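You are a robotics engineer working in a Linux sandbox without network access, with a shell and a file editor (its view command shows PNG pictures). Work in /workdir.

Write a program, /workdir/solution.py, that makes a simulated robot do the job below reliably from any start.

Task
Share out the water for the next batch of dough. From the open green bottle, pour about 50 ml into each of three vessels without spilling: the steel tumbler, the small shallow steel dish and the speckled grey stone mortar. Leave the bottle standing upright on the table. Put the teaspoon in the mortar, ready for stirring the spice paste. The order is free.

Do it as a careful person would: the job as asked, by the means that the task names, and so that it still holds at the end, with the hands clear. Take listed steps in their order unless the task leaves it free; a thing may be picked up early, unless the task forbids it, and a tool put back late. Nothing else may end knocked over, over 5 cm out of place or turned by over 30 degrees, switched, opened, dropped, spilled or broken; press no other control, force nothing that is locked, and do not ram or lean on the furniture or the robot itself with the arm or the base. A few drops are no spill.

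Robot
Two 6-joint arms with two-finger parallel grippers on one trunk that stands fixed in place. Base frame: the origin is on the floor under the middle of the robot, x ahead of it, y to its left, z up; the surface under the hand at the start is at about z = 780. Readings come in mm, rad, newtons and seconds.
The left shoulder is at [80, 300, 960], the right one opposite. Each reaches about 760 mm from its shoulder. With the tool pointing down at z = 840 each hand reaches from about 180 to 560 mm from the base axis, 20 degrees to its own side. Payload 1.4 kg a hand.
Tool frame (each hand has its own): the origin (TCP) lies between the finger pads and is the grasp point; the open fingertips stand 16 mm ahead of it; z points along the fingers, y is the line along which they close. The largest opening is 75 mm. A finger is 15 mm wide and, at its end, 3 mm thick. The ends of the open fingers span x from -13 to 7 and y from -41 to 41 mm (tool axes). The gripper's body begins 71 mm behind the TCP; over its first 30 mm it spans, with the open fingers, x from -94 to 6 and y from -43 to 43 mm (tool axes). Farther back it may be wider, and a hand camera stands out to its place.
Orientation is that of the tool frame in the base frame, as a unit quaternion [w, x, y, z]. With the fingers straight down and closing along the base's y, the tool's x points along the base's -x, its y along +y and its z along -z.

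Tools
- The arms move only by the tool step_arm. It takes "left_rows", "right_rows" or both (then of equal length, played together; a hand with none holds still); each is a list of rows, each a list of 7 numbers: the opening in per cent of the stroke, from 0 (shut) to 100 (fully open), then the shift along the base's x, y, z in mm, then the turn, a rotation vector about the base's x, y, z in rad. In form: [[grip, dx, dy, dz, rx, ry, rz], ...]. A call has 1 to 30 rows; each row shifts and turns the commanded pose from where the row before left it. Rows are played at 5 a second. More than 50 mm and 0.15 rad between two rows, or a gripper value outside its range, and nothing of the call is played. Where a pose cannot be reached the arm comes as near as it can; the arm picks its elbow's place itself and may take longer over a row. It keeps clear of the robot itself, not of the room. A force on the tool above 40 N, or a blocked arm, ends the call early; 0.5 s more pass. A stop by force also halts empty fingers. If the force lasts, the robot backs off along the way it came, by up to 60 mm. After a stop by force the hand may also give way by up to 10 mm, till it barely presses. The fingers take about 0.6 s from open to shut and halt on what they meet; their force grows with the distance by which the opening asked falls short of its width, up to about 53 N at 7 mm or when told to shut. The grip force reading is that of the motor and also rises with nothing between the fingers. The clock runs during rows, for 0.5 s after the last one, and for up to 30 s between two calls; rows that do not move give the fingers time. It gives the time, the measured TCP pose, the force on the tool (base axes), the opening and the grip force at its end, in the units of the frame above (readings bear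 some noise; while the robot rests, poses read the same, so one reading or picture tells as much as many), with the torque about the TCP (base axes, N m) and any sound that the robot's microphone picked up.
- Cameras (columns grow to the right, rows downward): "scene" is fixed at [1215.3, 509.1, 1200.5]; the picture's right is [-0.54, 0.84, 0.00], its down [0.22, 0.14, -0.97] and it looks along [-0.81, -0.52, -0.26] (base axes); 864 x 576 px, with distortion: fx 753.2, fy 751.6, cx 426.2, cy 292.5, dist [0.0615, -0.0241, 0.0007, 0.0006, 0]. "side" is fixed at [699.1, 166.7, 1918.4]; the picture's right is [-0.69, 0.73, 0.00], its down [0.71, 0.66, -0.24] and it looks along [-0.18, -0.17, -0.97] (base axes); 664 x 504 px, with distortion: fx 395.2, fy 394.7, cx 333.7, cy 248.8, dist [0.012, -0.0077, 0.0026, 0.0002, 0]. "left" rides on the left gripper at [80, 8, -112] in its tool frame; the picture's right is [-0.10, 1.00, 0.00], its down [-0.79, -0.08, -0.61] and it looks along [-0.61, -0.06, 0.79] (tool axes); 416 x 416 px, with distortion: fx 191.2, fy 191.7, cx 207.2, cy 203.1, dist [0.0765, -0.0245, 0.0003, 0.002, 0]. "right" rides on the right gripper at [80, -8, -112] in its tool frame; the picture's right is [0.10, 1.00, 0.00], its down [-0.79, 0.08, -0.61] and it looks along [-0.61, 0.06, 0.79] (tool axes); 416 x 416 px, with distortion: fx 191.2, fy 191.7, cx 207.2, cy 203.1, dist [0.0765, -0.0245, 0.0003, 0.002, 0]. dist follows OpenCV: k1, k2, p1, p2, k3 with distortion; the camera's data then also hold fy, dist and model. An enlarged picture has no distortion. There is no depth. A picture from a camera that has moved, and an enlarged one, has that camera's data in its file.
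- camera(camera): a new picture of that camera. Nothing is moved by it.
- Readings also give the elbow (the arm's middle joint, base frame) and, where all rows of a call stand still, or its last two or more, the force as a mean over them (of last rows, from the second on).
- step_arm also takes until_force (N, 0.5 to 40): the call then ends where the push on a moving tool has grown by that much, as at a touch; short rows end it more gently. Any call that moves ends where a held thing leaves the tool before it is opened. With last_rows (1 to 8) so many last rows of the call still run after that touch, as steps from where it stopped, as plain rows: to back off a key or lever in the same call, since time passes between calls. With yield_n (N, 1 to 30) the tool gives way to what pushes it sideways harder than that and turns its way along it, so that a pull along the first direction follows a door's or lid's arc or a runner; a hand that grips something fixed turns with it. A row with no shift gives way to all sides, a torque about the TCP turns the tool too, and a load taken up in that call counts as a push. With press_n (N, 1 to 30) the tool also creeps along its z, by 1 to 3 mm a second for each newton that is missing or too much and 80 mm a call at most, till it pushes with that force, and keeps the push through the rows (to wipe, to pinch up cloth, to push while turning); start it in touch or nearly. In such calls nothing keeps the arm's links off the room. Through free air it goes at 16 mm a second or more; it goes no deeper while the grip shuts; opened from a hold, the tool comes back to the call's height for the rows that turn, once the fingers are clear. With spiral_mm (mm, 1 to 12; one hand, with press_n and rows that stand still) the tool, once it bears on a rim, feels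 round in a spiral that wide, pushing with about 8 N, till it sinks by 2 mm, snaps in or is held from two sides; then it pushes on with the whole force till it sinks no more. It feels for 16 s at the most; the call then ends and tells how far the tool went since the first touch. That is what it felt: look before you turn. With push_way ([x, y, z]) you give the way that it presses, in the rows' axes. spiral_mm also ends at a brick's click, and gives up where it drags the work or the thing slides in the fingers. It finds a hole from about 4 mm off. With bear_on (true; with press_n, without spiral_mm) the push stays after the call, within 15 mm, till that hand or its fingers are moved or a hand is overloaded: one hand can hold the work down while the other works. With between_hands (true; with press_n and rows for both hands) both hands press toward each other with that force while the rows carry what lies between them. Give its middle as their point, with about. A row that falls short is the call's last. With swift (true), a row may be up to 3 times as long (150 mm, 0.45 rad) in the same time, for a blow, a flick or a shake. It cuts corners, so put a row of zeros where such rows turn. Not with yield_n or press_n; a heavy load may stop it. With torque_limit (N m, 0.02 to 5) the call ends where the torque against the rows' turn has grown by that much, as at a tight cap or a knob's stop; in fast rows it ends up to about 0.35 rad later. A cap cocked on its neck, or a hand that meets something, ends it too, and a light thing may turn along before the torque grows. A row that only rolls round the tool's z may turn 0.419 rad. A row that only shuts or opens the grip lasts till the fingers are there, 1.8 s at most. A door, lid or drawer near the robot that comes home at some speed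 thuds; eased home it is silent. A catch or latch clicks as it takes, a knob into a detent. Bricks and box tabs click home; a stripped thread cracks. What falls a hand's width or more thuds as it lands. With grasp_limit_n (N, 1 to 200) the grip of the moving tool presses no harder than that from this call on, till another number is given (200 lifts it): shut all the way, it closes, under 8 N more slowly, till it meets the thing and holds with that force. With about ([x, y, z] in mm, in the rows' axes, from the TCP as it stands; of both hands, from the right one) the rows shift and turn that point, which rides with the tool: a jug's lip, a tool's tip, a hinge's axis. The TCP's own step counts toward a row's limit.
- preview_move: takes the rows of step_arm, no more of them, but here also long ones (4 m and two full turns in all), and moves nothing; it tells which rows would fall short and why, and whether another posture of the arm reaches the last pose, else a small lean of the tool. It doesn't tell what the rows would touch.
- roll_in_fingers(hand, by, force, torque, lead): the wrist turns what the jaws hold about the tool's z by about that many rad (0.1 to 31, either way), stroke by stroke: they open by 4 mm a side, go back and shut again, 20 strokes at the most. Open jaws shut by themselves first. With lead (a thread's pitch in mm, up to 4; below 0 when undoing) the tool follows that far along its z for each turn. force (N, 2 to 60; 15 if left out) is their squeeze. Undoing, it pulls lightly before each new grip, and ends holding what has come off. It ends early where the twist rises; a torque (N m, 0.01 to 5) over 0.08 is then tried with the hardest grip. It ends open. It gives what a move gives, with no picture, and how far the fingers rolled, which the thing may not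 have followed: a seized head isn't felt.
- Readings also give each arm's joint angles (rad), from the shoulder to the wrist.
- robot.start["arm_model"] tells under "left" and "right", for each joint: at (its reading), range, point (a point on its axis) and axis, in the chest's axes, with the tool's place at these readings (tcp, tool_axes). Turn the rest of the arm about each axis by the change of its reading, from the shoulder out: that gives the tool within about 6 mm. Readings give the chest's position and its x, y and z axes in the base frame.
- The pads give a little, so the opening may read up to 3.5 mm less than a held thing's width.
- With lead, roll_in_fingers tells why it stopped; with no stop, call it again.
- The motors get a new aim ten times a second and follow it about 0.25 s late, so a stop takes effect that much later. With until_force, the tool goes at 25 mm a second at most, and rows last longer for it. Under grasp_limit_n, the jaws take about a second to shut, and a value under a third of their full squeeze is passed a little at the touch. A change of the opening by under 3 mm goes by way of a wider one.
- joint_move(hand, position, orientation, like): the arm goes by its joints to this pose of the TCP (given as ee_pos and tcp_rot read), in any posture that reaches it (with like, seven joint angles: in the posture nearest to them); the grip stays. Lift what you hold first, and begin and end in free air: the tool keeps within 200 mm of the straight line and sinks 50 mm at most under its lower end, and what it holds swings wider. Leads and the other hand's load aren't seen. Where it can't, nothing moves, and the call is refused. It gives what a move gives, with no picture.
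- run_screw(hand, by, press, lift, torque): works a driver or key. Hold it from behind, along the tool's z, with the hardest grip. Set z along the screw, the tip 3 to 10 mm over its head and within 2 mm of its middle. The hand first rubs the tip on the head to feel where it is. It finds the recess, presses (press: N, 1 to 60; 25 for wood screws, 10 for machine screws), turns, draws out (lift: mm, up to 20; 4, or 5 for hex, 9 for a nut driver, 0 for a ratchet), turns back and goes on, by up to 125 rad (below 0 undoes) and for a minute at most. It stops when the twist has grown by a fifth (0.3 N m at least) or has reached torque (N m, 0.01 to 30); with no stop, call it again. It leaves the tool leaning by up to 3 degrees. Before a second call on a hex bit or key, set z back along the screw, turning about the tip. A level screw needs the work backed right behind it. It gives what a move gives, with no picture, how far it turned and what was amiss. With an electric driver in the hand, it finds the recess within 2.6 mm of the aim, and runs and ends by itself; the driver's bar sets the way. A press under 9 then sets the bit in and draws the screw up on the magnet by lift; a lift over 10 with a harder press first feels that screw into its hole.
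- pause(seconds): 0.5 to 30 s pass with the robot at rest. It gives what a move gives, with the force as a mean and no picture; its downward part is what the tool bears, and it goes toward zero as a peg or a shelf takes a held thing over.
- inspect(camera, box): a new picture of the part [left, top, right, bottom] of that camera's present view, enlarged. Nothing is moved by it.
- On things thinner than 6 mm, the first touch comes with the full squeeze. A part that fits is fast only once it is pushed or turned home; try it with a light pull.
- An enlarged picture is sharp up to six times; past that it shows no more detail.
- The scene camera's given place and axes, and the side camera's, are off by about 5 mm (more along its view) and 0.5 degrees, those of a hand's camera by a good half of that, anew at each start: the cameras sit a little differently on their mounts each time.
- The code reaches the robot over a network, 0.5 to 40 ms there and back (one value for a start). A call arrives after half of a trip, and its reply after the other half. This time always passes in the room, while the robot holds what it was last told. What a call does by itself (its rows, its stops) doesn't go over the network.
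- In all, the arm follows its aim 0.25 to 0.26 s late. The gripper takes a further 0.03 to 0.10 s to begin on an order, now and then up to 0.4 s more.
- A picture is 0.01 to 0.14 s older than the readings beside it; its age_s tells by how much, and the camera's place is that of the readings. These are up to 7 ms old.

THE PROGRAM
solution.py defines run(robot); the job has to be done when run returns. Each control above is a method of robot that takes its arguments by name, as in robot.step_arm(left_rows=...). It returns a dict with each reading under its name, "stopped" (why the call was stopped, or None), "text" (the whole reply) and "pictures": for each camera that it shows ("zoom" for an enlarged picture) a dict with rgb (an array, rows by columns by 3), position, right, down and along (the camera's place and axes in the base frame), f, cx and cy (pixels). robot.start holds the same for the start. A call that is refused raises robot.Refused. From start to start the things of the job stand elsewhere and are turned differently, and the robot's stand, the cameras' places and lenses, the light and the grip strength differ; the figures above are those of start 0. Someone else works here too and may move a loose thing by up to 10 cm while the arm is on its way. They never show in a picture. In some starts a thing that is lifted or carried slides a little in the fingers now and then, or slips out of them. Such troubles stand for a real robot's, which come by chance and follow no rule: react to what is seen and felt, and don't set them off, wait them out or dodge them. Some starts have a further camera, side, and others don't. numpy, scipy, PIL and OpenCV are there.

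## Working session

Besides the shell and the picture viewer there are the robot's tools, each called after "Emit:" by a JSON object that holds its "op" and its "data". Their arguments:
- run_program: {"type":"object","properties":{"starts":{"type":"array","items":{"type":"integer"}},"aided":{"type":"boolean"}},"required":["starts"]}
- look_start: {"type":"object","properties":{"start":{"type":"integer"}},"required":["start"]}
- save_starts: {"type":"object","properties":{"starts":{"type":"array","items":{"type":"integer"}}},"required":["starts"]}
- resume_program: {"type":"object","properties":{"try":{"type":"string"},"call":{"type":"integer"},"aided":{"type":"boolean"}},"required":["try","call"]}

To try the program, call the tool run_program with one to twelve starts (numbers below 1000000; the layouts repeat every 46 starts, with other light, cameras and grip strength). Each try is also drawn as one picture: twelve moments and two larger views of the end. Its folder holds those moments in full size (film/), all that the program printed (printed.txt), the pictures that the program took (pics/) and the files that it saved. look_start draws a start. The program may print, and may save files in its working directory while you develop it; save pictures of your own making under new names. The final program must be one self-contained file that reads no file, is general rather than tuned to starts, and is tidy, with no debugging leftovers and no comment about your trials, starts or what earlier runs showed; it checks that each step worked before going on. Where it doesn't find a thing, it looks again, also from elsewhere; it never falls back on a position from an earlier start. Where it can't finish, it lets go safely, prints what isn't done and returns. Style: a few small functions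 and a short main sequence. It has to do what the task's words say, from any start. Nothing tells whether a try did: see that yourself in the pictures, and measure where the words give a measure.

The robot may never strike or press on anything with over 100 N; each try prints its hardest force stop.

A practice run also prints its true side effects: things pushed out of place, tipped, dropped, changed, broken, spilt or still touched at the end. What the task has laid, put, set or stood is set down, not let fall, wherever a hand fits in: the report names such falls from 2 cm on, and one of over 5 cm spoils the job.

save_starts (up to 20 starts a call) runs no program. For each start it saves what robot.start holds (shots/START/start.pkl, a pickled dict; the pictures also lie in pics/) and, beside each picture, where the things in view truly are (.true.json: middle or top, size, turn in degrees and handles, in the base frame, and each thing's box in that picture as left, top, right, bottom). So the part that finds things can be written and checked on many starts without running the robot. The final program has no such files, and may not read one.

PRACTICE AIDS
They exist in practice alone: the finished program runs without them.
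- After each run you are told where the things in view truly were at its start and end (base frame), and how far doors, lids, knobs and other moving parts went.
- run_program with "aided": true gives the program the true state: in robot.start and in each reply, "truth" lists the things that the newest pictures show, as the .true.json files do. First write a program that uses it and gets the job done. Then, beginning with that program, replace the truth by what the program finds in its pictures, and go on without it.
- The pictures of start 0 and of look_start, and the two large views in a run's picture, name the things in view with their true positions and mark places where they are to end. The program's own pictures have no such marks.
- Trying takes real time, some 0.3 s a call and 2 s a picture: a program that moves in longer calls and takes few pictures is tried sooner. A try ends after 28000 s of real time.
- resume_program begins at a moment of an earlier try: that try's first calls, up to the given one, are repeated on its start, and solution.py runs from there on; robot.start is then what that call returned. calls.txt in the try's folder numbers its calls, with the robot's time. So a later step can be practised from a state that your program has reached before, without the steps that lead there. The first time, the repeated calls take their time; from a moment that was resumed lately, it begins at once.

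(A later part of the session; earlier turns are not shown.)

```bash
cd /workdir; cat src/f_job.py; cat dev/probe.py
```

```text
# ---------------------------------------------------------------- taking the bottle and standing it down

BODY, NECK = shift(3, 0, 112) @ turn("y", 96), shift(-2, 0, 246) @ turn("y", 130)
YAWS = turn("z", np.arange(-180, 180, 10))
ENOUGH = 12.0


def way_in(tools):
    """From above and behind, along the fingers to each grasp, and straight up."""
    back = tools @ shift(z=-75)
    return np.stack([shift(z=80) @ back, back, tools, shift(z=130) @ tools], -3)


def best_grasps(arm, spots, grip, blocks):
    """For a bottle on each spot: the ease of the best grasp, the bottle's pose turned to suit it, and how strained
    the arm is by a bent wrist or a stretched elbow."""
    poses = shift(*spots.T)[:, None] @ YAWS
    eases, joints = arm.ease(way_in(poses @ grip), blocks), arm.joints_for(poses @ grip)
    strain = 0.06 * np.abs(joints[..., 4]) + 0.15 * np.maximum(100 - joints[..., 2], 0)
    best = range(len(spots)), (eases - strain).argmax(1)
    return eases[best], poses[best], strain[best]


def grasp_ease(kitchen, arm, grip):
    return best_grasps(arm, kitchen.things["bottle"].pose[None, :3, 3], grip, kitchen.blocks("bottle"))[0][0]


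def lift_bottle(kitchen, arm, grip):
    bottle = kitchen.things["bottle"]
    bottle.pose = best_grasps(arm, bottle.pose[None, :3, 3], grip, kitchen.blocks("bottle"))[1][0]
    facing = bottle.pose[:3, :3].copy()
    kitchen.park(kitchen.other(arm))
    kitchen.go_to(arm, way_in(bottle.pose @ grip)[0])
    for up, back in ((80, 75), (0, 75), (0, 52), (0, 32)):
        arm.move(shift(z=up) @ bottle.pose @ grip @ shift(z=-back))
        arm.settle()
        if kitchen.examine(arm, "bottle") > 25:
            raise Trouble("the bottle has been moved")
        bottle.pose[:3, :3] = facing
    for back in (32, 16, 0):
        arm.move(bottle.pose @ grip @ shift(z=-back), speed=60)
        arm.settle(2.5)
    arm.jaws(0, grasp_limit_n=40)
    if not (60 < arm.opening < 74 if grip is BODY else 25 < arm.opening < 45):
        raise Trouble("the fingers missed the bottle")
    arm.bottle, arm.span = inv(grip), arm.opening
    kitchen.standing.remove("bottle")
    arm.move(shift(z=130) @ bottle.pose @ grip, speed=110)
    arm.settle(6)


def standing_grip(arm):
    """The tool's pose over the spot where it stands the bottle down. If the bottle has slid so that the hand would
    meet the table first, it is let lean a little."""
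    leans = np.arange(0, 12, 2.0)
    grips = shift(z=0.55 * leans) @ turn("y", leans) @ inv(arm.bottle)
    lowest = (place_balls(grips, HAND_BALLS) @ [0, 0, 1, -1]).min(1)
    return grips[np.minimum(lowest, ENOUGH + 1).argmax()]


def free_stand(kitchen, arm, taker):
    """A free spot for the bottle: one where taker can grasp its body, or else one out of the spoon's way."""
    blocks, (spots, free) = kitchen.blocks(), kitchen.free_spots(24, 37)
    eases, poses, strain = best_grasps(arm, spots, standing_grip(arm), blocks)
    merit = 0.15 * np.minimum(free, 70) - strain - 0.01 * norm(spots - arm.tool[:3, 3], axis=1)
    if taker:
        taken, _, strain = best_grasps(taker, spots, BODY, blocks)
        eases, merit = np.minimum(eases, taken), merit - strain
    else:
        for name in kitchen.standing & {"spoon", "mortar"}:
            thing = kitchen.things[name].pose[:3, 3]
            merit += 0.08 * np.minimum(norm(spots - thing, axis=1), 250)
            merit -= 8 * (gap_between(place_balls(poses, BOTTLE_BALLS), sight_line(kitchen.scene()[:3, 3], thing)) < 60)
    if eases.max(initial=-1) < 0:
        raise Trouble("no free spot for the bottle")
    return poses[(merit + np.minimum(eases, 22) + 9 * np.minimum(eases, ENOUGH)).argmax()]


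def let_go_bottle(kitchen, arm):
    kitchen.things["bottle"].pose = shift(*(arm.tool @ arm.bottle)[:2, 3], TABLE)
    kitchen.standing.add("bottle")
    arm.bottle = None
    arm.jaws(100)
    arm.move(*way_in(arm.tools(arm.goal))[1::-1], speed=90)


def stand_bottle(kitchen, arm, taker=None):
    pose = free_stand(kitchen, arm, taker)
    kitchen.park(kitchen.other(arm))
    kitchen.go_to(arm, shift(z=130) @ pose @ standing_grip(arm))
    for up in (130, 25):
        arm.move(shift(z=up) @ pose @ standing_grip(arm), speed=110)
        arm.settle()
        kitchen.examine_grip(arm)
    for up in (12, -8):
        arm.move(shift(z=up) @ pose @ standing_grip(arm), speed=35)
    arm.relax()
    let_go_bottle(kitchen, arm)
    kitchen.examine(arm, "bottle")


def sits_badly(arm):
    slide = arm.bottle @ BODY
    return norm([slide[0, 3] / 32, slide[2, 3] / 14, bearing(slide[0, 2], slide[0, 0]) / 13]) > 1


def take_bottle(kitchen, arm):
    """Get the bottle's body squarely into this hand, first standing it on a handier spot if need be."""
    for holder in kitchen.arms:
        if holder.bottle is not None and (holder is not arm or sits_badly(arm)):
            stand_bottle(kitchen, holder, arm)
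    if arm.bottle is None and grasp_ease(kitchen, arm, BODY) < ENOUGH:
        best, helper, grip = max(((grasp_ease(kitchen, helper, grip) + 5 * (helper is arm), helper, grip)
                                  for helper in kitchen.arms for grip in (NECK, BODY)), key=lambda choice: choice[0])
        if best < 5:
            raise Trouble("no hand can get at the bottle")
        lift_bottle(kitchen, helper, grip)
        stand_bottle(kitchen, helper, arm)
    if arm.bottle is None:
        lift_bottle(kitchen, arm, BODY)


# ---------------------------------------------------------------- measuring the water

LEVELS, LEVEL_VOLUMES = (0, 5, 11, 71), (0, 13, 36, 274)


def water_level(kitchen, view, rough):
    """The height of the water over the bottle's foot, from the ring that its surface draws: brighter under the far
    half of the ring, greyer under the near half."""
    bottle = copy(kitchen.things["bottle"])
    poses = shift(*combinations(range(-4, 5), range(-4, 5), range(-8, 9))) @ rough
    bottle.pose, bottle.doubt = poses[bottle.likeness(view, poses).argmax()], (3, 3, 3, 0.6, 0.6, 0)
    adjust(kitchen.errors, [(view, bottle, bottle.pose)], learn=False, reach=3)
    heights = np.arange(1, 72, 0.25)
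    middles, score = place(bottle.pose, heights[:, None] * [0, 0, 1]), 0
    x, y, _ = view.pose[:3, 3] - middles[0]
    for half, shade in ((0, (1, 0.4, -0.67)), (180, (1, 0, 0))):
        arc = turn("z", bearing(y, x) + half + np.linspace(-60, 60, 60))[:, :3, 0]
        ring = middles[:, None] + np.interp(heights, (0, 4, 10), (28, 32, 34.8))[:, None, None] * arc
        strip = np.log(np.maximum(sample(view.image, view.project(ring)) @ shade, 0.05))
        score += np.tanh(-80 * ndimage.gaussian_filter1d(strip, 2.4, axis=0, order=1)).mean(1)
    return heights[(score * (heights > 3.5)).argmax()]


def gauge(kitchen, arm):
    """Hold the bottle upright before the cameras, and read its water till two readings agree."""
    levels = []
    for aside, lift in ((90, 210), (140, 170), (40, 240)):
        pose = shift(540, aside * arm.side, TABLE + lift) @ turn("z", -15 * arm.side)
        water = place(pose, [(0, 0, 40)])
        kitchen.watch(arm, (pose @ inv(arm.bottle))[None], water + 70 * arm.side * np.array([0, -1, 0]), water[0] + [-30, -240 * arm.side, 60])
        arm.settle(6)
        kitchen.examine_grip(arm)
        pose = arm.tool @ arm.bottle
        views = kitchen.pictures([kitchen.other(arm)], place(pose, [(0, 0, 30)]), 62, detail=0.5)
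        levels = np.sort([*levels, *(water_level(kitchen, view, pose) for view in views)])
        if np.diff(levels).min(initial=np.inf) < 2.5:
            return np.interp(levels[np.diff(levels).argmin():][:2].mean(), LEVELS, LEVEL_VOLUMES)
    raise Trouble("the water level cannot be read")


# ---------------------------------------------------------------- pouring

DOSE, VESSELS = 50.0, ("mortar", "tumbler", "dish")
TILTS = (115, 105, 101.8, 100.3, 98.8, 97.5, 96.4, 95.6, 94.8, 93.95, 93, 91.9, 90.9)
TILT_VOLUMES = (5, 18, 27, 35, 45, 54, 65, 80, 100, 123, 150, 178, 206)


def tilt_for(volume):
    """The tilt of the bottle at which this much water stays in it."""
    return np.interp(volume, TILT_VOLUMES, TILTS)


def tipped(lip, spin, angle):
    """The bottle's pose when tipped about its lip toward the x of lip; short of level it is held higher."""
    rise = np.interp(angle, (70, 83, 89), (140, 55, 0))
    return shift(z=rise) @ lip @ shift(-6) @ turn("y", angle) @ shift(-15, 0, -254) @ turn("z", spin)


def plan_pour(kitchen, arm, name, steepest):
    """The best way to pour into a vessel: its ease, the lip's pose in the vessel's frame, the bottle's spin, and the
    arm's posture. At a spin of a right angle, a swing of the bottle between the pads does not change its tilt."""
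    vessel, grip = kitchen.things[name], BODY if arm.bottle is None else inv(arm.bottle)
    heading, spin, height = combinations(np.arange(-180, 180, 10), np.arange(-135, 136, 15), (22, 34, 48, 65))
    lips = shift(z=vessel.height + height) @ turn("z", heading)
    tools = tipped((vessel.pose @ lips)[:, None], spin[:, None], np.array([70, 83, 89, steepest])) @ grip
    joints = arm.joints_for(tools[:, 2])
    load = place_balls(inv(grip), BOTTLE_BALLS)
    eases = arm.ease(tools, kitchen.blocks("bottle"), load)
    eases = np.minimum(eases, 22) * (0.3 + 0.7 * ramp(joints[:, 2], 20, 65))
    merit = eases - 0.2 * height - (16 if steepest < 100 else 4) * np.abs(np.cos(np.radians(spin))) - 0.04 * np.abs(joints[:, 4])
    if name in kitchen.leads:
        merit -= 0.3 * np.minimum(np.abs(joints - kitchen.leads[name][1]).max(1), 25)
    merit += 3 * np.minimum(eases, 8)
    best = max(np.argsort(-merit)[:150], key=lambda k: merit[k] - 16 * kitchen.blindness(arm, name, arm.balls(joints[k], load)))
    return eases[best], lips[best], spin[best], joints[best]


def fitness_to_pour(kitchen, arm, name):
    """Ranks the arms: able to fill this vessel, holding the bottle already, able to fill the rest, to grasp."""
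    able = {other: min(plan_pour(kitchen, arm, other, 104)[0], ENOUGH) for other in VESSELS if other in kitchen.standing - kitchen.done}
    return able[name], arm.bottle is not None, min(able.values()), "bottle" in kitchen.standing and grasp_ease(kitchen, arm, BODY)


def tip(kitchen, arm, name, lip, spin, angle):
    """Line the level bottle up with a vessel by the pictures, tip it to an angle, let it run and take it away.
    Returns the tilt that it reached, or None if it could not be lined up."""
    def tools(*angles):
        return tipped(place_of_vessel @ lip, spin, np.array(angles, float)) @ inv(arm.bottle)

    vessel = kitchen.things[name]
    place_of_vessel, aim = vessel.pose, 83
    kitchen.watch_vessel(arm, tools(70, 83, 89, angle), name)
    arm.settle(8)
    try:
        for _ in range(4):
            arm.move(*tools(aim), speed=90)
            arm.settle(3.5)
            kitchen.examine_grip(arm, name, learn=name not in kitchen.leads)
            miss = norm(place(arm.tool @ arm.bottle - tipped(vessel.pose @ lip, spin, aim), [(0, 0, 254)]))
            if miss > 35 or sits_badly(arm):
                return None
            place_of_vessel = vessel.pose
            if aim == 89 and miss < 8:
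                break
            aim = 89
        else:
            return None
        kitchen.water = None
        for short in (1.8, 1, 0.5, 0.25, 0.1, 0):
            aim += max(angle - short - tilt(arm.tool @ arm.bottle), 0)
            arm.move(*tools(aim), speed=18)
        arm.wait(2)
        kitchen.examine_grip(arm)
        return tilt(arm.tool @ arm.bottle)
    finally:
        if not arm.slipped:
            arm.move(*tools(min(aim, 88)), speed=50)
            arm.move(*tools(83, 70))


def pour(kitchen, name):
    """Pour one dose in a few goes, coming up to it from below. The water read after each go tells by how much the
    bottle's true tilt leads the reckoned one, for as long as the arm keeps to that posture."""
    kitchen.need(name, *["bottle"] * all(arm.bottle is None for arm in kitchen.arms))
    arm = max(kitchen.arms, key=lambda arm: fitness_to_pour(kitchen, arm, name))
    for _ in range(10):
        take_bottle(kitchen, arm)
        if kitchen.water is None:
            kitchen.water = gauge(kitchen, arm)
        target = kitchen.targets.setdefault(name, kitchen.water - DOSE)
        if kitchen.water < target + 6:
            return
        angle = max(tilt_for(target + 3), tilt_for(kitchen.water) + 0.25)
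        room, lip, spin, joints = plan_pour(kitchen, arm, name, angle + 2)
        if room < 3:
            raise Trouble(f"no room to pour into the {name}")
        lead, posture = kitchen.leads.get(name, (0, np.inf))
        caution = 1.5 * ramp(np.abs(joints - posture).max(), 5, 45)
        reached = tip(kitchen, arm, name, lip, spin, angle - lead - caution)
        if reached:
            kitchen.water = gauge(kitchen, arm)
            kitchen.leads[name] = tilt_for(kitchen.water) - reached, joints
    raise Trouble(f"the {name} did not get its full share")

def put_spoon(kitchen): pass
def pour(kitchen, name):
    if name != 'mortar': return
    arm = max(kitchen.arms, key=lambda arm: fitness_to_pour(kitchen, arm, name))
    take_bottle(kitchen, arm)
    water = gauge(kitchen, arm); lead = 0.3
    room, lip, spin, joints = plan_pour(kitchen, arm, name, 98)
    vessel = kitchen.things[name]
    def tools(*angles): return tipped(vessel.pose @ lip, spin, np.array(angles, float)) @ inv(arm.bottle)
    k = int(abs(vessel.pose[0, 3]) * 10) % 2
    for excess, dwell in ((0.8, 8), (1, 0), (2, 0), (1, 1.0 + k), (0.3, 8), (1.2, 0), (0.5, 8)):
        kitchen.watch_vessel(arm, tools(70, 83, 89, 97), name); arm.settle(8)
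        for aim in (83, 89, 89):
            arm.move(*tools(aim), speed=90); arm.settle(3.5); kitchen.examine_grip(arm, name, learn=dwell == 8 and excess == 0.8)
        eq = tilt_for(water) - lead
        aim += eq - 1.0 - tilt(arm.tool @ arm.bottle); arm.move(*tools(aim), speed=18)
        t0 = tilt(arm.tool @ arm.bottle); time0 = STATE['t']
        aim += eq + excess - t0; arm.move(*tools(aim), speed=100)
        t1 = tilt(arm.tool @ arm.bottle); time1 = STATE['t']
        if dwell: arm.wait(dwell)
        t2 = tilt(arm.tool @ arm.bottle); time2 = STATE['t']
        arm.move(*tools(aim - 5), speed=140); time3 = STATE['t']
        arm.move(*tools(83, 70))
        now = gauge(kitchen, arm)
        say('PROBE', f'{excess} {dwell} V {water:.1f} {now:.1f} eqs {tilt_for(water):.2f} {tilt_for(now):.2f} tilts {t0:.2f} {t1:.2f} {t2:.2f} times {time1 - time0:.2f} {time2 - time0:.2f} {time3 - time0:.2f}')
        water = now
        if dwell == 8: lead = tilt_for(now) - t2
```

```bash
cd /workdir; cat src/a_geom.py src/b_room.py src/c_arm.py
```

```text
"""Pour 50 ml from the green bottle into tumbler, dish and mortar, then put the teaspoon in the mortar.

Lengths are in mm, angles in degrees, volumes in ml. A pose is a 4 x 4 matrix in the base frame; most
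functions take whole arrays of poses, so that many candidates are judged at once.
"""
from copy import copy
from functools import partial

import cv2
import numpy as np
from numpy.linalg import inv, norm
from scipy import ndimage
from scipy.spatial import cKDTree
from scipy.spatial.transform import Rotation

TABLE = 780.0
RANDOM = np.random.default_rng(0)


class Trouble(Exception):
    """A step did not work as planned."""


# ---------------------------------------------------------------- geometry

def shift(x=0.0, y=0.0, z=0.0):
    vector = np.stack(np.broadcast_arrays(x, y, z), -1)
    pose = np.tile(np.eye(4), vector.shape[:-1] + (1, 1))
    pose[..., :3, 3] = vector
    return pose


def turn(axis, angle):
    i, j = {"x": (1, 2), "y": (2, 0), "z": (0, 1)}[axis]
    angle = np.radians(angle)
    pose = np.tile(np.eye(4), np.shape(angle) + (1, 1))
    pose[..., i, i] = pose[..., j, j] = np.cos(angle)
    pose[..., j, i], pose[..., i, j] = np.sin(angle), -np.sin(angle)
    return pose


def nudge(step):
    """The pose made of a shift and a rotation vector."""
    pose = shift(*step[:3])
    pose[:3, :3] = Rotation.from_rotvec(step[3:], degrees=True).as_matrix()
    return pose


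def place(pose, points):
    return np.asarray(points, float) @ np.swapaxes(pose[..., :3, :3], -1, -2) + pose[..., None, :3, 3]


def tilt(pose):
    return np.degrees(np.arccos(np.clip(pose[..., 2, 2], -1, 1)))


def bearing(y, x):
    return np.degrees(np.arctan2(y, x))


def unit(vector):
    return vector / np.maximum(norm(vector, axis=-1, keepdims=True), 1e-9)


def blend(corners, along):
    """Points on the broken line through corners (..., count, size); along counts its legs."""
    legs = np.clip(np.subtract.outer(along, np.arange(corners.shape[-2] - 1)), 0, 1)
    return corners[..., :1, :] + legs @ np.diff(corners, axis=-2)


def steps_between(poses):
    """Shifts and rotation vectors (rad) from each pose to the next."""
    turns = Rotation.from_matrix(poses[1:, :3, :3] @ np.swapaxes(poses[:-1, :3, :3], 1, 2))
    return np.hstack([np.diff(poses[:, :3, 3], axis=0), turns.as_rotvec()])


def step_sizes(steps):
    return np.maximum(norm(steps[:, :3], axis=1), 300 * norm(steps[:, 3:], axis=1))


def combinations(*axes):
    return [grid.ravel() for grid in np.meshgrid(*axes, indexing="ij")]


# ---------------------------------------------------------------- the robot's build

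UPPER_ARM, FOREARM, WRIST, TOOL = 264.0, 252.3, 74.0, shift(44.1, 0, 166.4)
CHEST = shift(60, 0, 960)
JOINT_RANGE = np.array([[-110, 110], [-65, 118], [8, 161], [-74, 101.7], [-88, 88], [-118, 118]])
ARM_BALLS = {0: [(0, 0, 190, 50), (0, 0, 264, 52)],
             1: [(0, 0, z, 44) for z in (60, 125, 190, 250)],
             2: [(0, 0, 35, 45), (0, 0, 74, 45), (-66, 0, 72, 42)]}
HAND_BALLS = [(-44, 0, -140, 38), (-44, 0, -100, 36), (88, 0, -122, 19), (45, 0, -122, 12)] + [
    (x, y, -64, 24) for x in (-18, -72) for y in (-20, 20)]
FINGER_BALLS = np.array([(-12, 16, -48, 22), (-50, 10, -46, 18), (-83, 8, -48, 14), (-16, 6, -14, 19), (-1, 2, 7, 9)])


def link_poses(seat, joints):
    """Poses of upper arm, forearm, wrist and tool for an arm that sits at this pose."""
    swing, shoulder, elbow, pitch, yaw, roll = np.moveaxis(joints, -1, 0)
    upper = seat @ turn("z", swing) @ shift(20) @ turn("y", shoulder)
    fore = upper @ shift(z=UPPER_ARM) @ turn("y", elbow)
    wrist = fore @ shift(z=FOREARM) @ turn("y", pitch)
    return upper, fore, wrist, wrist @ shift(z=WRIST) @ turn("x", yaw) @ turn("z", roll) @ TOOL


def solve_joints(seat, tool):
    """Inverse kinematics; a pose out of reach gives a negative elbow angle."""
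    hand = inv(seat) @ tool @ inv(TOOL)
    swing = bearing(hand[..., 1, 3], hand[..., 0, 3])
    hand = turn("z", -swing) @ hand
    pitch = (bearing(hand[..., 0, 2], hand[..., 2, 2]) + 60) % 360 - 60
    out = hand[..., 0, 3] - 20 - WRIST * np.sin(np.radians(pitch))
    up = hand[..., 2, 3] - WRIST * np.cos(np.radians(pitch))
    cosine = (out ** 2 + up ** 2 - UPPER_ARM ** 2 - FOREARM ** 2) / (2 * UPPER_ARM * FOREARM)
    elbow = np.arccos(np.clip(cosine, -1, 1)) - np.maximum(cosine - 1, 0)
    shoulder = bearing(out, up) - bearing(FOREARM * np.sin(elbow), UPPER_ARM + FOREARM * np.cos(elbow))
    yaw = -np.degrees(np.arcsin(np.clip(hand[..., 1, 2], -1, 1)))
    elbow = np.degrees(elbow)
    return np.stack([swing, shoulder, elbow, pitch - shoulder - elbow, yaw, bearing(hand[..., 1, 0], hand[..., 1, 1])], -1)


def joint_margin(joints):
    return np.minimum(joints - JOINT_RANGE[:, 0], JOINT_RANGE[:, 1] - joints).min(-1)


def place_balls(pose, balls):
    balls = np.array(balls, float).reshape(-1, 4)
    centres = place(pose, balls[:, :3])
    return np.concatenate([centres, np.broadcast_to(balls[:, 3:], centres.shape[:-1] + (1,))], -1)


class Errors:
    """How far the robot's own figures are off, six numbers to a part, as learnt from the pictures so far.
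    spread is a root of their covariance; it never shrinks to nothing, since they change with the posture."""

    DOUBTS = {"chest": (10, 6, 2, 0.3, 0.7, 0.2), "scene": (4, 4, 6, 0.4, 0.4, 0.4)}
    for side in ("left", "right"):
        DOUBTS.update({side + " seat": (1, 1, 1, 0.1, 0.1, 0.1), side + " joints": (0.2, 0.3, 0.3, 2.5, 2, 2),
                       side + " camera": (1.2, 1.2, 1.2, 0.3, 0.3, 0.3)})

    def __init__(self):
        self.spread = np.diag(np.ravel(list(self.DOUBTS.values())))
        self.values = np.zeros(len(self.spread))

    def __getitem__(self, part):
        return self.values.reshape(-1, 6)[list(self.DOUBTS).index(part)]

    def narrow(self, share):
        drift = [np.multiply(doubt, 0.1 if "joints" in part else 0.03) for part, doubt in self.DOUBTS.items()]
        self.spread = np.linalg.cholesky(self.spread @ share @ self.spread.T + np.diag(np.ravel(drift) ** 2))

# ---------------------------------------------------------------- free space

CELL = 4.0
GRID_X, GRID_Y = np.meshgrid(np.arange(-200, 1000, CELL), np.arange(-800, 800, CELL), indexing="ij")
ROOMY = 40.0


def cell_of(x, y):
    return (np.clip(np.rint((x - GRID_X[0, 0]) / CELL), 0, GRID_X.shape[0] - 1).astype(int),
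            np.clip(np.rint((y - GRID_Y[0, 0]) / CELL), 0, GRID_X.shape[1] - 1).astype(int))


def block(footprint, top):
    """An obstacle: the distance from its footprint on the grid, and the height of its top."""
    return ndimage.distance_transform_edt(~footprint) * CELL if footprint.any() else GRID_X * 0 + 1e3, top


def disc(x, y, radius):
    return np.hypot(GRID_X - x, GRID_Y - y) <= radius


def fixed_blocks():
    return {"table": block(GRID_X > -1e3, TABLE),
            "trunk": block((np.abs(GRID_X - 60) < 122) & (np.abs(GRID_Y) < 425), 852),
            "pole": block(disc(-25, 0, 34), 2000),
            "shoulders": block(disc(70, 300, 50) | disc(70, -300, 50), 1000)}


def clearance(blocks, balls):
    """The least gap between each set of balls and the obstacles."""
    cell = cell_of(balls[..., 0], balls[..., 1])
    gaps = [np.hypot(distance[cell], np.maximum(balls[..., 2] - top, 0)) for distance, top in blocks.values()]
    return (np.min(gaps, 0) - balls[..., 3]).min(-1)


def gap_between(balls, others):
    others = others.reshape(-1, 4)
    distance, nearest = cKDTree(others[:, :3]).query(balls[..., :3])
    return (distance - others[nearest, 3] - balls[..., 3]).min(-1)


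def without(blocks, *names):
    return {name: value for name, value in blocks.items() if name not in names}


# ---------------------------------------------------------------- moving an arm

BOTTLE_BALLS = [(0, 0, z, 38) for z in range(28, 200, 33)] + [(0, 0, 214, 28), (0, 0, 244, 19)]
SPOON_BALLS = [(5, 0, 7, 20), (-40, 0, 7, 12), (-75, 0, 5, 8), (-110, 0, 3, 8)]
SAG = np.array([2, 3, 3, 6, 4, 4])


def camera_pose(picture):
    pose = np.eye(4)
    pose[:3] = np.transpose([picture[key] for key in ("right", "down", "along", "position")])
    return pose


class Arm:
    """One arm. Joint angles are as the motors read them, poses as they truly are; bias makes up for the sag of
    the soft joints. bottle and spoon are the poses of these in the tool frame while they are held, and span is the
    opening at which the fingers took the bottle."""

    def __init__(self, robot, name, errors):
        self.robot, self.name, self.errors, self.side = robot, name, errors, 1 if name == "left" else -1
        self.reading, self.grip, self.bottle, self.spoon, self.span = robot.start, 100, None, None, 0
        self.drawn_seat, self.bias = CHEST @ shift(y=300 * self.side), np.zeros(6)
        self.command = self.goal = self.joints
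        self.mount = inv(self.tool) @ camera_pose(robot.start["pictures"][name])

    @property
    def joints(self):
        w, x, y, z = self.reading[self.name + "_tcp_rot"]
        pose = shift(*self.reading[self.name + "_ee_pos"])
        pose[:3, :3] = Rotation.from_quat([x, y, z, w]).as_matrix()
        return solve_joints(self.drawn_seat, pose)

    @property
    def seat(self):
        return CHEST @ nudge(self.errors["chest"]) @ shift(y=300 * self.side) @ nudge(self.errors[self.name + " seat"])

    @property
    def tool(self):
        return self.tools(self.joints)

    @property
    def opening(self):
        return self.reading[self.name + "_opening"]

    @property
    def push(self):
        return self.reading[self.name + "_force"][2]

    @property
    def loaded(self):
        return self.bottle is not None or self.spoon is not None

    @property
    def slipped(self):
        return self.bottle is not None and self.opening < self.span - 8

    def links(self, joints):
        return link_poses(self.seat, joints + self.errors[self.name + " joints"])

    def tools(self, joints):
        return self.links(joints)[3]

    def camera(self, joints):
        return self.tools(joints) @ self.mount @ nudge(self.errors[self.name + " camera"])

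    def joints_for(self, tools):
        return solve_joints(self.seat, tools) - self.errors[self.name + " joints"]

    def mirrored(self, joints):
        """The joint position that matches one given for the right arm."""
        return np.array(joints, float) * [-self.side, 1, 1, 1, -self.side, -self.side]

    def balls(self, joints, load=(), opening=75.0):
        """Balls (x, y, z, radius) that cover the arm, its hand and a load given in the tool frame."""
        links, finger = self.links(joints), FINGER_BALLS + [0, opening / 2, 0, 0]
        parts = [place_balls(links[k], balls) for k, balls in ARM_BALLS.items()]
        return np.concatenate(parts + [place_balls(links[3], [*HAND_BALLS, *finger, *finger * [1, -1, 1, 1], *load])], -2)

    def loaded_balls(self, joints):
        return self.balls(joints, [ball for pose, balls in ((self.bottle, BOTTLE_BALLS), (self.spoon, SPOON_BALLS))
                                   if pose is not None for ball in place_balls(pose, balls)])

    def ease(self, tools, blocks, load=(), opening=75.0):
        """How freely each path of tool poses (..., steps, 4, 4) can be followed: its least clearance,
        with a degree of room in the joints counted as 3 mm."""
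        joints = self.joints_for(tools)
        result = np.minimum(3 * joint_margin(joints).min(-1), ROOMY)
        reached = result > 0
        if reached.any():
            gaps = clearance(blocks, self.balls(joints[reached], load, opening)).min(-1)
            result[reached] = np.minimum(result[reached], gaps)
        return result

    def play(self, steps, **options):
        rows = [[self.grip, *step] for step in np.asarray(steps, float).tolist()]
        self.reading = self.robot.step_arm(**{self.name + "_rows": rows}, **options)
        if self.reading["stopped"]:
            self.command = self.goal = self.joints
            raise Trouble(f"the {self.name} arm was stopped ({self.reading['stopped']})")
        if self.slipped:
            raise Trouble("the bottle has slipped")

    def wait(self, seconds):
        self.reading = self.robot.pause(seconds=seconds)

    def jaws(self, grip, **options):
        self.grip = grip
        self.play(np.zeros((3, 6)), **options)

    def follow(self, path, speed=150):
        """Go through joint positions at an even speed (mm a second)."""
        def steps_at(marks):
            return steps_between(link_poses(self.drawn_seat, blend(corners, marks))[3])

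        corners = np.vstack([self.command, np.clip(path + self.bias, *JOINT_RANGE.T)])
        along = np.linspace(0, len(path), 300)
        way = np.cumsum([0, *step_sizes(steps_at(along)) + 1e-6])
        steps = steps_at(np.interp(np.linspace(0, way[-1], int(5 * way[-1] / speed) + 2), way, along))
        self.command, self.goal = corners[-1], path[-1]
        for first in range(0, len(steps), 30):
            self.play(steps[first:first + 30])

    def move(self, *tools, speed=150):
        """Take the tool along straight lines through the given poses."""
        poses = np.array([self.tools(self.goal), *tools])
        parts = np.linspace(0, 1, 7)[1:]
        path = [shift(*start[:3, 3]) @ nudge(part * np.r_[step[:3], np.degrees(step[3:])]) @ shift(*-start[:3, 3]) @ start
                for start, step in zip(poses, steps_between(poses)) for part in parts]
        self.follow(self.joints_for(np.array(path)), speed)

    def settle(self, within=4.0):
        """Correct the bias till the readings agree with the goal."""
        for _ in range(4):
            if step_sizes(steps_between(np.array([self.tool, self.tools(self.goal)])))[0] < within:
                return
            self.bias = np.clip(self.bias + 0.8 * (self.goal - self.joints), -SAG, SAG)
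            self.follow(self.goal[None], 80)

    def relax(self):
        """Stay in place and stop bearing or pressing."""
        self.bias = np.zeros(6)
        self.follow(self.joints[None], 60)

    def room(self, joints, blocks, others):
        balls = self.loaded_balls(joints)
        room = np.minimum(clearance(blocks, balls), gap_between(balls, others))
        if self.bottle is not None:
            room = np.minimum(room, 4 * (84 - tilt(self.tools(joints) @ self.bottle)))
        return room

    def travel(self, goal, blocks, others, risk):
        """Go to a joint position by a short way that keeps off the obstacles and spills nothing. risk tells how
        much worse it is to carry something at some points than at others."""
        best = blend(np.array([self.goal, goal]), np.linspace(0, 1, 4))
        for spread in (0, 30, 30, 15, 8):
            ways = np.tile(best, (150 if spread else 1, 1, 1))
            ways[1:, 1:3] += spread * RANDOM.normal(size=(len(ways) - 1, 2, 6)) * RANDOM.random((len(ways) - 1, 1, 1))
            ways[1:, 1:3] = np.clip(ways[1:, 1:3], JOINT_RANGE[:, 0] + 3, JOINT_RANGE[:, 1] - 3)
            paths = blend(ways, np.linspace(0, 3, 40))
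            rooms = self.room(paths, blocks, others)
            strides = norm(np.diff(paths, axis=1) * [2, 2, 1.5, 1, 1, 0.7], axis=-1)
            tolls = 1 + (np.maximum(55 - rooms, 0) / 10) ** 2 + self.loaded * risk(self.tools(paths)[..., :3, 3])
            index = (strides * tolls[:, 1:]).sum(-1).argmin()
            best, room = ways[index], rooms[index]
            if room.min() > 50 and not self.loaded:
                break
        if room.min() < min(15, room[0], max(room[-1], 0)) - 5:
            raise Trouble(f"no free way for the {self.name} arm")
        self.follow(best[1:], 195 if self.bottle is None else 160)
```

```bash
cd /workdir; cat src/d_see.py
```

```text
# ---------------------------------------------------------------- pictures and outlines

RING = np.array([(np.cos(angle), np.sin(angle), 0) for angle in np.arange(8) * np.pi / 4])


def ramp(value, zero, one):
    return np.clip((value - zero) / (one - zero), 0, 1)


def blur(image, sigma):
    return cv2.GaussianBlur(image, (0, 0), sigma)


def sample(image, pixels):
    flat = np.clip(pixels, -9, 9999).astype(np.float32).reshape(-1, pixels.shape[-2], 2)
    return cv2.remap(image, flat, None, cv2.INTER_LINEAR).reshape(pixels.shape[:-1] + image.shape[2:])


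def colours(rgb):
    """Brightness, redness and yellowness, on a log scale so that shadows change the first alone."""
    red, green, blue = np.moveaxis(np.log(blur(rgb.astype(np.float32), 0.6) + 6), -1, 0)
    return green, red - green, green - blue


def cloth_tint(rgb):
    light, red, yellow = colours(rgb)
    cloth = (yellow > 0.28) & (np.abs(red - 0.03) < 0.24) & (light > 4.7)
    return (float(np.median(red[cloth])), float(np.median(yellow[cloth]))) if cloth.sum() > 500 else (0.06, 0.6)


class View:
    """A picture with its camera and with maps of its edges and of the stuff that it shows.
    pixel is the size of the finest detail that counts; anchor gives the camera's pose by the errors as they are
    known; arm is the arm that carries the camera, if any."""

    def __init__(self, picture, tint, pixel, anchor, arm):
        self.pose, self.anchor, self.arm, self.pixel = anchor(), anchor, arm, pixel
        self.f, self.centre = picture["f"], np.array([picture["cx"], picture["cy"]])
        self.doubt = (1, 1, 1, 0.25, 0.25, 0.25) if arm else (0.5, 0.5, 0.5, 0.03, 0.03, 0.03)
        light, red, yellow = colours(picture["rgb"])
        red, yellow = red - tint[0], yellow - tint[1]
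        mixed = picture["rgb"].astype(np.float32) @ np.float32([[0, 2.5, 0], [1, -2.5, 1.5], [0, 0, -1.5]])
        self.image = blur(mixed, 0.6) / (blur(mixed[..., :1], 5 * pixel)[..., None] + 15)
        grain = ndimage.median_filter(np.abs(light - blur(light, 2 * pixel)), 7)
        self.stuff = {"cloth": ramp(yellow, -0.45, -0.25) * ramp(np.abs(red - 0.02), 0.16, 0.08) * ramp(light, 3.9, 4.2),
                      "green": ramp(red, -0.05, -0.16) * ramp(yellow, -0.45, -0.28),
                      "steel": ramp(yellow, -0.22, -0.4),
                      "stone": ramp(yellow, 0, -0.25) * ramp(grain, 0.015, 0.05)}
        down, right = np.gradient(blur(self.image, 0.7 * pixel) * pixel, axis=(0, 1))
        tensor = np.dstack([(right ** 2 - down ** 2).sum(-1), (2 * right * down).sum(-1)])
        self.edges = blur(tensor / ((right ** 2 + down ** 2).sum(-1, keepdims=True) + 0.04 ** 2), 0.6 * pixel)
        self.clear = np.ones_like(light)
        if arm:
            self.clear[max(0, int(self.centre[1] + 0.27 * self.f)):] = 0

    def hide(self, balls):
        """Leave out what these balls cover."""
        depths = place(inv(self.pose), balls[:, :3])[:, 2]
        for pixel, radius, depth in zip(self.project(balls[:, :3]), balls[:, 3], depths):
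            if depth > radius + 20:
                cv2.circle(self.clear, np.rint(pixel).astype(int).tolist(), int(radius * self.f / depth), 0, -1)

    def project(self, points):
        local = place(inv(self.pose), points)
        return self.centre + self.f * local[..., :2] / np.maximum(local[..., 2:], 1.0)

    def edge_across(self, pixels, directions):
        """1 where a clear edge runs across the direction, -1 where it runs along it."""
        (x, y), (straight, diagonal) = np.moveaxis(unit(directions), -1, 0), np.moveaxis(sample(self.edges, pixels), -1, 0)
        return straight * (x * x - y * y) + diagonal * 2 * x * y


def find_mount(views, mount):
    """Where a hand's camera truly sits, from the outline of the open fingers in its pictures."""
    finger = np.array([(6, 49, -22), (6, 45.4, -12), (6, 41, 12), (6, 39, 15), (-2, 37.5, 13), (-10, 37.5, 4.5), (-20, 37.5, -14)])
    outline = blend(finger, np.arange(0, 6, 0.2)) * np.array([[[1, 1, 1]], [[1, -1, 1]]])
    for step in (1.6, 0.4):
        mounts = shift(*combinations(*[step * np.arange(-5, 6)] * 3)) @ mount
        local = place(inv(mounts)[:, None], outline)
        rays = local[..., :2] / local[..., 2:]
        along = np.gradient(rays, axis=-2)
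        mount = mounts[sum(view.edge_across(view.centre + view.f * rays, along) for view in views).sum((1, 2)).argmin()]
    return mount


class Thing:
    """Something that is known by its outline and by the stuff that fills it."""

    pose, anchor = None, None

    def picture_of(self, view, poses, points, normals):
        """Pixels of outline points, and their outward normals in the picture in pixels to the mm."""
        local = inv(view.pose) @ poses
        seen = place(local, points)
        scale = view.f / np.maximum(seen[..., 2:], 1.0)
        return view.centre + scale * seen[..., :2], unit(normals @ np.swapaxes(local[..., :2, :3], -1, -2)) * scale

    def likeness(self, view, poses):
        """How well a picture bears out the thing at each pose: near 1 for a full, clear match."""
        _, pixels, normals, shown = self.outline(view, poses)
        weight = shown * sample(view.clear, pixels)
        sharp = (weight * view.edge_across(pixels, normals)).sum(-1)
        sharp /= np.maximum(weight.sum(-1), np.maximum(0.7 * shown.sum(-1), 0.45 * shown.shape[-1]))
        deep, inside, beside, outside = (sample(view.stuff[self.stuff], pixels + out * normals)
                                         for out in (-self.filled[:, None], -self.filled[:, None] / 2, 2, 6))
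        weight = weight * (self.filled > 0)
        contrast = (weight * ((deep + inside) / 2 - 0.35 * (beside + outside))).sum(-1) / np.maximum(weight.sum(-1), 8)
        return np.maximum(sharp, 0) * np.clip(0.3 + contrast, 0, 1) + 0.1 * contrast

    def edge_offsets(self, view, pixels, normals, reach):
        """How far out from each outline point (mm) the picture's edge lies, and how distinct it is."""
        steps = np.linspace(-reach, reach, 25)
        line = pixels[:, None] + steps[:, None] * normals[:, None]
        across, wide = unit(normals)[:, None] * 0.7 * view.pixel, 3 * normals[:, None]
        change = norm(sample(view.image, line + across) - sample(view.image, line - across), axis=-1)
        contrast = sample(view.stuff[self.stuff], line - wide) - sample(view.stuff[self.stuff], line + wide)
        score = change * (0.4 + np.maximum(contrast, 0)) * np.exp(-0.7 * (steps / reach) ** 2) * sample(view.clear, line + wide)
        return steps[score.argmax(1)], ramp(score.max(1), 0.01, 0.08)


class Vessel(Thing):
    """A round thing with a profile of (height, radius). Steel shows its whole rim, and is grey inside that alone."""

    yaws, doubt = np.zeros(1), (60, 60, 0, 0, 0, 0)

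    def __init__(self, stuff, profile):
        heights, radii = np.transpose(profile).astype(float)
        self.stuff, self.height, self.radius = stuff, heights[-1], radii.max()
        side = np.arange(heights[0] + 5, self.height - 2, 9.0)
        foot, rim = (np.arange(0, 2 * np.pi, 9 / radius) for radius in radii[[0, -1]])
        part = np.repeat([0, 1, 2, 3], [len(side), len(side), len(foot), len(rim)])
        self.flank, self.foot, self.bright = np.choose(part, [1, -1, 0, 0]), part == 2, (part == 3) & (stuff == "steel")
        self.filled = 13.0 * (self.bright | (stuff != "steel"))
        self.z = np.r_[side, side, foot * 0 + heights[0], rim * 0 + self.height]
        self.angle, self.r = np.r_[side * 0, side * 0, foot, rim], np.interp(self.z, heights, radii)
        low, high = np.maximum(self.z - 3, heights[0]), np.minimum(self.z + 3, self.height)
        self.slope = (np.interp(high, heights, radii) - np.interp(low, heights, radii)) / (high - low)
        top = np.array([0, 0, self.height])
        self.core = top * np.linspace(0.1, 0.9, 8)[:, None] if stuff == "green" else top + 0.6 * self.radius * RING

    def outline(self, view, poses):
        """Points of the outline in the thing's frame, their pixels and normals, and which of them show."""
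        eye = (inv(poses) @ view.pose)[..., None, :3, 3]
        graze = (self.r - self.slope * (self.z - eye[..., 2])) / np.maximum(np.hypot(eye[..., 0], eye[..., 1]), 1)
        offset = self.angle + self.flank * np.arccos(np.clip(graze, -1, 1))
        angle = np.arctan2(eye[..., 1], eye[..., 0]) + offset
        cos, sin, side = np.cos(angle), np.sin(angle), self.flank != 0
        points = np.stack([self.r * cos, self.r * sin, self.z + 0 * cos], -1)
        along = np.stack([np.where(side, self.slope * cos, -sin), np.where(side, self.slope * sin, cos), side + 0 * cos], -1)
        normals = np.cross(along, points - eye)
        middle = np.where(self.bright, self.height, self.height / 2)[:, None] * [0, 0, 1]
        normals *= np.sign((normals * (points - middle)).sum(-1, keepdims=True))
        crease = (np.cos(offset) > graze) != (self.foot == (eye[..., 2] < self.z))
        return (points, *self.picture_of(view, poses, points, normals), np.where(side, np.abs(graze) < 0.97, crease | self.bright))

    def block(self):
        return block(disc(*self.pose[:2, 3], self.radius), TABLE + self.height)


class Spoon(Thing):
    """The teaspoon; its origin is under the middle of its bowl, and x runs from the handle to the tip."""

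    stuff, height, radius, core = "steel", 14.0, 23.0, 7 * RING + [0, 0, 9]
    yaws, doubt = np.arange(0, 360, 6), (60, 60, 0, 0, 0, 20)

    def __init__(self):
        angle = np.radians(np.linspace(-150, 150, 15))
        bowl = np.c_[23 * np.cos(angle), 14.3 * np.sin(angle), 9 + 0 * angle]
        x = np.linspace(-114, -28, 12)
        handle = np.c_[x, np.interp(x, [-114, -100, -50], [4, 4.5, 2.5]), np.interp(x, [-100, -66, -32], [3, 7, 13])]
        rim = np.vstack([handle * [1, -1, 1], bowl, handle[::-1]])
        self.points, self.along = rim, np.gradient(rim, axis=0)
        self.filled = np.clip(np.abs(rim[:, 1]), 2, 9)

    def outline(self, view, poses):
        sight = self.points - (inv(poses) @ view.pose)[..., None, :3, 3]
        pixels, normals = self.picture_of(view, poses, self.points, np.cross(sight, self.along))
        return self.points, pixels, normals, np.ones(pixels.shape[:-1], bool)

    def likeness(self, view, poses):
        _, pixels, normals, _ = self.outline(view, poses)
        on_cloth = sample(view.stuff["cloth"] * view.clear + 1 - view.clear, pixels + 9 * normals).mean(-1)
        return super().likeness(view, poses) * ramp(on_cloth, 0.4, 0.8)

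    def trace(self, view, poses, up_to=np.inf):
        """How much of the outline, from the handle's end up to some x, shows as a lone edge against any background."""
        _, pixels, normals, _ = self.outline(view, poses)
        lone = view.edge_across(pixels, normals) - np.maximum(view.edge_across(pixels + 8 * normals, normals), 0)
        return (sample(view.clear, pixels) * lone)[..., self.points[:, 0] < up_to].mean(-1)

    def block(self):
        return block(np.any([disc(*point[:2], 12) for point in place(self.pose, np.linspace([12, 0, 0], [-108, 0, 0], 12))], 0), TABLE + 14)


def make_things():
    return {"bottle": Vessel("green", [(2, 33.3), (10, 35.8), (43, 35.7), (73, 35), (103, 34.3), (133, 35), (173, 36),
                                       (193, 34), (203, 31), (213, 27), (223, 21.6), (233, 16.3), (236, 15.9), (253.5, 15.9)]),
            "tumbler": Vessel("steel", [(1, 27.6), (85, 33), (94, 35.3)]),
            "dish": Vessel("steel", [(1, 40), (24, 47.5), (30, 50.3)]),
            "mortar": Vessel("stone", [(2, 43.5), (10, 42.5), (25, 51.5), (40, 60), (55, 63.2), (87.5, 65)]),
            "spoon": Spoon()}


def twist(before, after):
    """The small motion between two poses, as a shift of the base origin and a rotation vector."""
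    change = after @ inv(before)
    return np.r_[change[:3, 3], Rotation.from_matrix(change[:3, :3]).as_rotvec()]


def adjust(errors, sightings, learn=True, reach=4.5):
    """Fit the poses of things and cameras, and to learn also the robot's errors, to the edges in the pictures.
    sightings holds (view, thing, the thing's rough pose as that view shows it). A body with an anchor hangs on it."""
    bodies = list({id(body): body for sighting in sightings for body in sighting[:2]}.values())
    known, shared = errors.values, len(errors.values)
    given, count = [body.pose for body in bodies], shared + 6 * len(bodies)
    hung = [inv(body.anchor()) @ body.pose if body.anchor else np.eye(4) for body in bodies]

    def poses_at(values):
        errors.values = known + learn * errors.spread @ values[:shared]
        return [(body.anchor() if body.anchor else pose) @ nudge(own * body.doubt) @ local
                for body, pose, local, own in zip(bodies, given, hung, values[shared:].reshape(-1, 6))]

    levers = [[100 * twist(*pair) for pair in zip(given, poses_at(step))] for step in np.eye(count) / 100]
    levers, values = dict(zip(bodies, np.transpose(levers, (1, 2, 0)))), np.zeros(count)
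    for stage, search in enumerate((reach, reach, reach / 2, 2.5)):
        matches = []
        for view, thing, rough in sightings:
            points, pixels, normals, shown = thing.outline(view, thing.pose if stage else rough)
            offsets, distinct = thing.edge_offsets(view, pixels, normals, search)
            matches.append((view, thing, points, pixels + offsets[:, None] * normals, normals, shown * distinct))
        for tolerance in (1.5, 1.5, 1.0) if stage else (30, 10, 4, 2):
            matrix, vector = np.eye(count), -values
            for view, thing, points, targets, normals, weight in matches:
                points = place(thing.pose, points)
                pixels, scale = view.project(points), norm(normals, axis=1) + 1e-9
                miss = ((targets - pixels) * normals).sum(1) / scale ** 2
                plane = np.c_[normals, -((pixels - view.centre) * normals).sum(1) / view.f] @ view.pose[:3, :3].T / scale[:, None]
                rows = np.c_[plane, np.cross(points, plane)] @ (levers[thing] - levers[view])
                noise = np.hypot(0.8, view.pixel * 0.7 / scale)
                weight = weight / (noise ** 2 + (miss / tolerance) ** 2) / 3
                matrix, vector = matrix + (rows.T * weight) @ rows, vector + (rows.T * weight) @ miss
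            values = values + np.linalg.solve(matrix, vector)
            for body, pose in zip(bodies, poses_at(values)):
                body.pose = pose
    if learn:
        errors.narrow(inv(matrix)[:shared, :shared])


def sight_angle(view, points, point):
    eye = view.pose[:3, 3]
    return np.degrees(norm(unit(points - eye) - unit(point - eye), axis=-1))


def candidates(view, thing, spots):
    """The best few poses, on the given spots of the table, for a thing in one picture: (likeness, pose)."""
    inside, outside = (sample(view.stuff[thing.stuff] * view.clear, view.project(spots[:, None] + offsets)).mean(-1)
                       for offsets in (thing.core, thing.core.mean(0) + 1.4 * thing.radius * RING))
    promise = inside - 0.7 * outside
    count = np.clip(np.count_nonzero(promise > 0.08), 1, max(1200 // len(thing.yaws), 70))
    poses = (shift(*spots[np.argsort(-promise)[:count]].T)[:, None] @ turn("z", thing.yaws)).reshape(-1, 4, 4)
    scores, found = thing.likeness(view, poses), []
    while len(found) < 4 and scores.max() > 0.15:
        x, y, yaw = combinations(range(-6, 7, 2), range(-6, 7, 2), (-4, -2, 0, 2, 4) if thing.doubt[5] else [0])
        near = poses[scores.argmax()] @ shift(x, y) @ turn("z", yaw)
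        fine = thing.likeness(view, near)
        found.append((fine.max(), near[fine.argmax()]))
        scores[norm(poses[:, :3, 3] - near[len(near) // 2, :3, 3], axis=1) < 14 * len(found) ** 2] = 0
    return found


def locate(views, thing, spots, slack):
    """Put a thing on the spot that most views agree on, a hand's camera within slack degrees.
    Returns its sightings; thing.votes tells how sure that is."""
    middle, votes, choices = thing.core.mean(0), np.zeros(len(spots)), []
    for view in views:
        found = candidates(view, thing, spots)
        if found:
            misses = np.array([sight_angle(view, spots + middle, pose[:3, 3] + middle) for _, pose in found])
            support = np.array([[score ** 2] for score, _ in found]) * np.exp(-0.5 * (misses / (slack if view.arm else 1.5)) ** 2)
            votes += support.max(0)
            choices.append((view, found, support))
    best = votes.argmax()
    ranked = sorted(((support[:, best].max(), view, found[support[:, best].argmax()][1]) for view, found, support in choices), key=lambda c: -c[0])
    sightings = [(view, thing, pose) for support, view, pose in ranked if support > 0.06]
    thing.votes = votes[best]
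    if sightings:
        thing.pose = sightings[0][2]
    return [sighting for sighting in sightings if sighting[2][:3, 0] @ thing.pose[:3, 0] > 0.9]


def count_on_grid(views, masks, height):
    """For each grid cell, in how many views the point at this height above it falls on the mask."""
    cells = np.dstack([GRID_X, GRID_Y, GRID_X * 0 + TABLE + height])
    return sum(sample(mask, view.project(cells)) > 0.5 for view, mask in zip(views, masks))


def hull_of(pixels, shape):
    return cv2.fillConvexPoly(np.zeros(shape, np.float32), cv2.convexHull(np.clip(pixels, -9999, 9999).astype(np.int32)), 1)


def map_table(views, things):
    """Where on the grid the table is, where its bare cloth was seen, and what else is on it as layers of obstacles.
    A point is taken if two views show something unknown there and none sees the cloth through it."""
    cloth = [cv2.erode(view.stuff["cloth"] * view.clear, np.ones((3, 3))) for view in views]
    bare = count_on_grid(views, cloth, 0)
    table = hull_of(np.argwhere(ndimage.binary_opening(bare > 1, iterations=5))[:, ::-1], GRID_X.shape) > 0
    inner, unknown = ndimage.binary_erosion(table, iterations=3), []
    for view in views:
        points = np.c_[GRID_X[inner], GRID_Y[inner], np.full(inner.sum(), TABLE)][::7]
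        mask = hull_of(view.project(points[place(inv(view.pose), points)[:, 2] > 30]), view.clear.shape)
        for thing in things:
            _, pixels, normals, shown = thing.outline(view, thing.pose)
            mask *= 1 - hull_of((pixels + 6 * normals)[shown], mask.shape)
        unknown.append(mask * view.clear * (1 - view.stuff["cloth"]))
    blocks = {}
    for height, top in zip((8, 26, 44, 62, 80), (22, 40, 58, 76, 105)):
        taken = inner & (count_on_grid(views, cloth, height) == 0) & (count_on_grid(views, unknown, height) > 1)
        blocks[f"clutter up to {top}"] = block(ndimage.binary_opening(taken, iterations=2), TABLE + top)
    return table, table & ndimage.binary_closing(bare > 0, iterations=2), blocks
```

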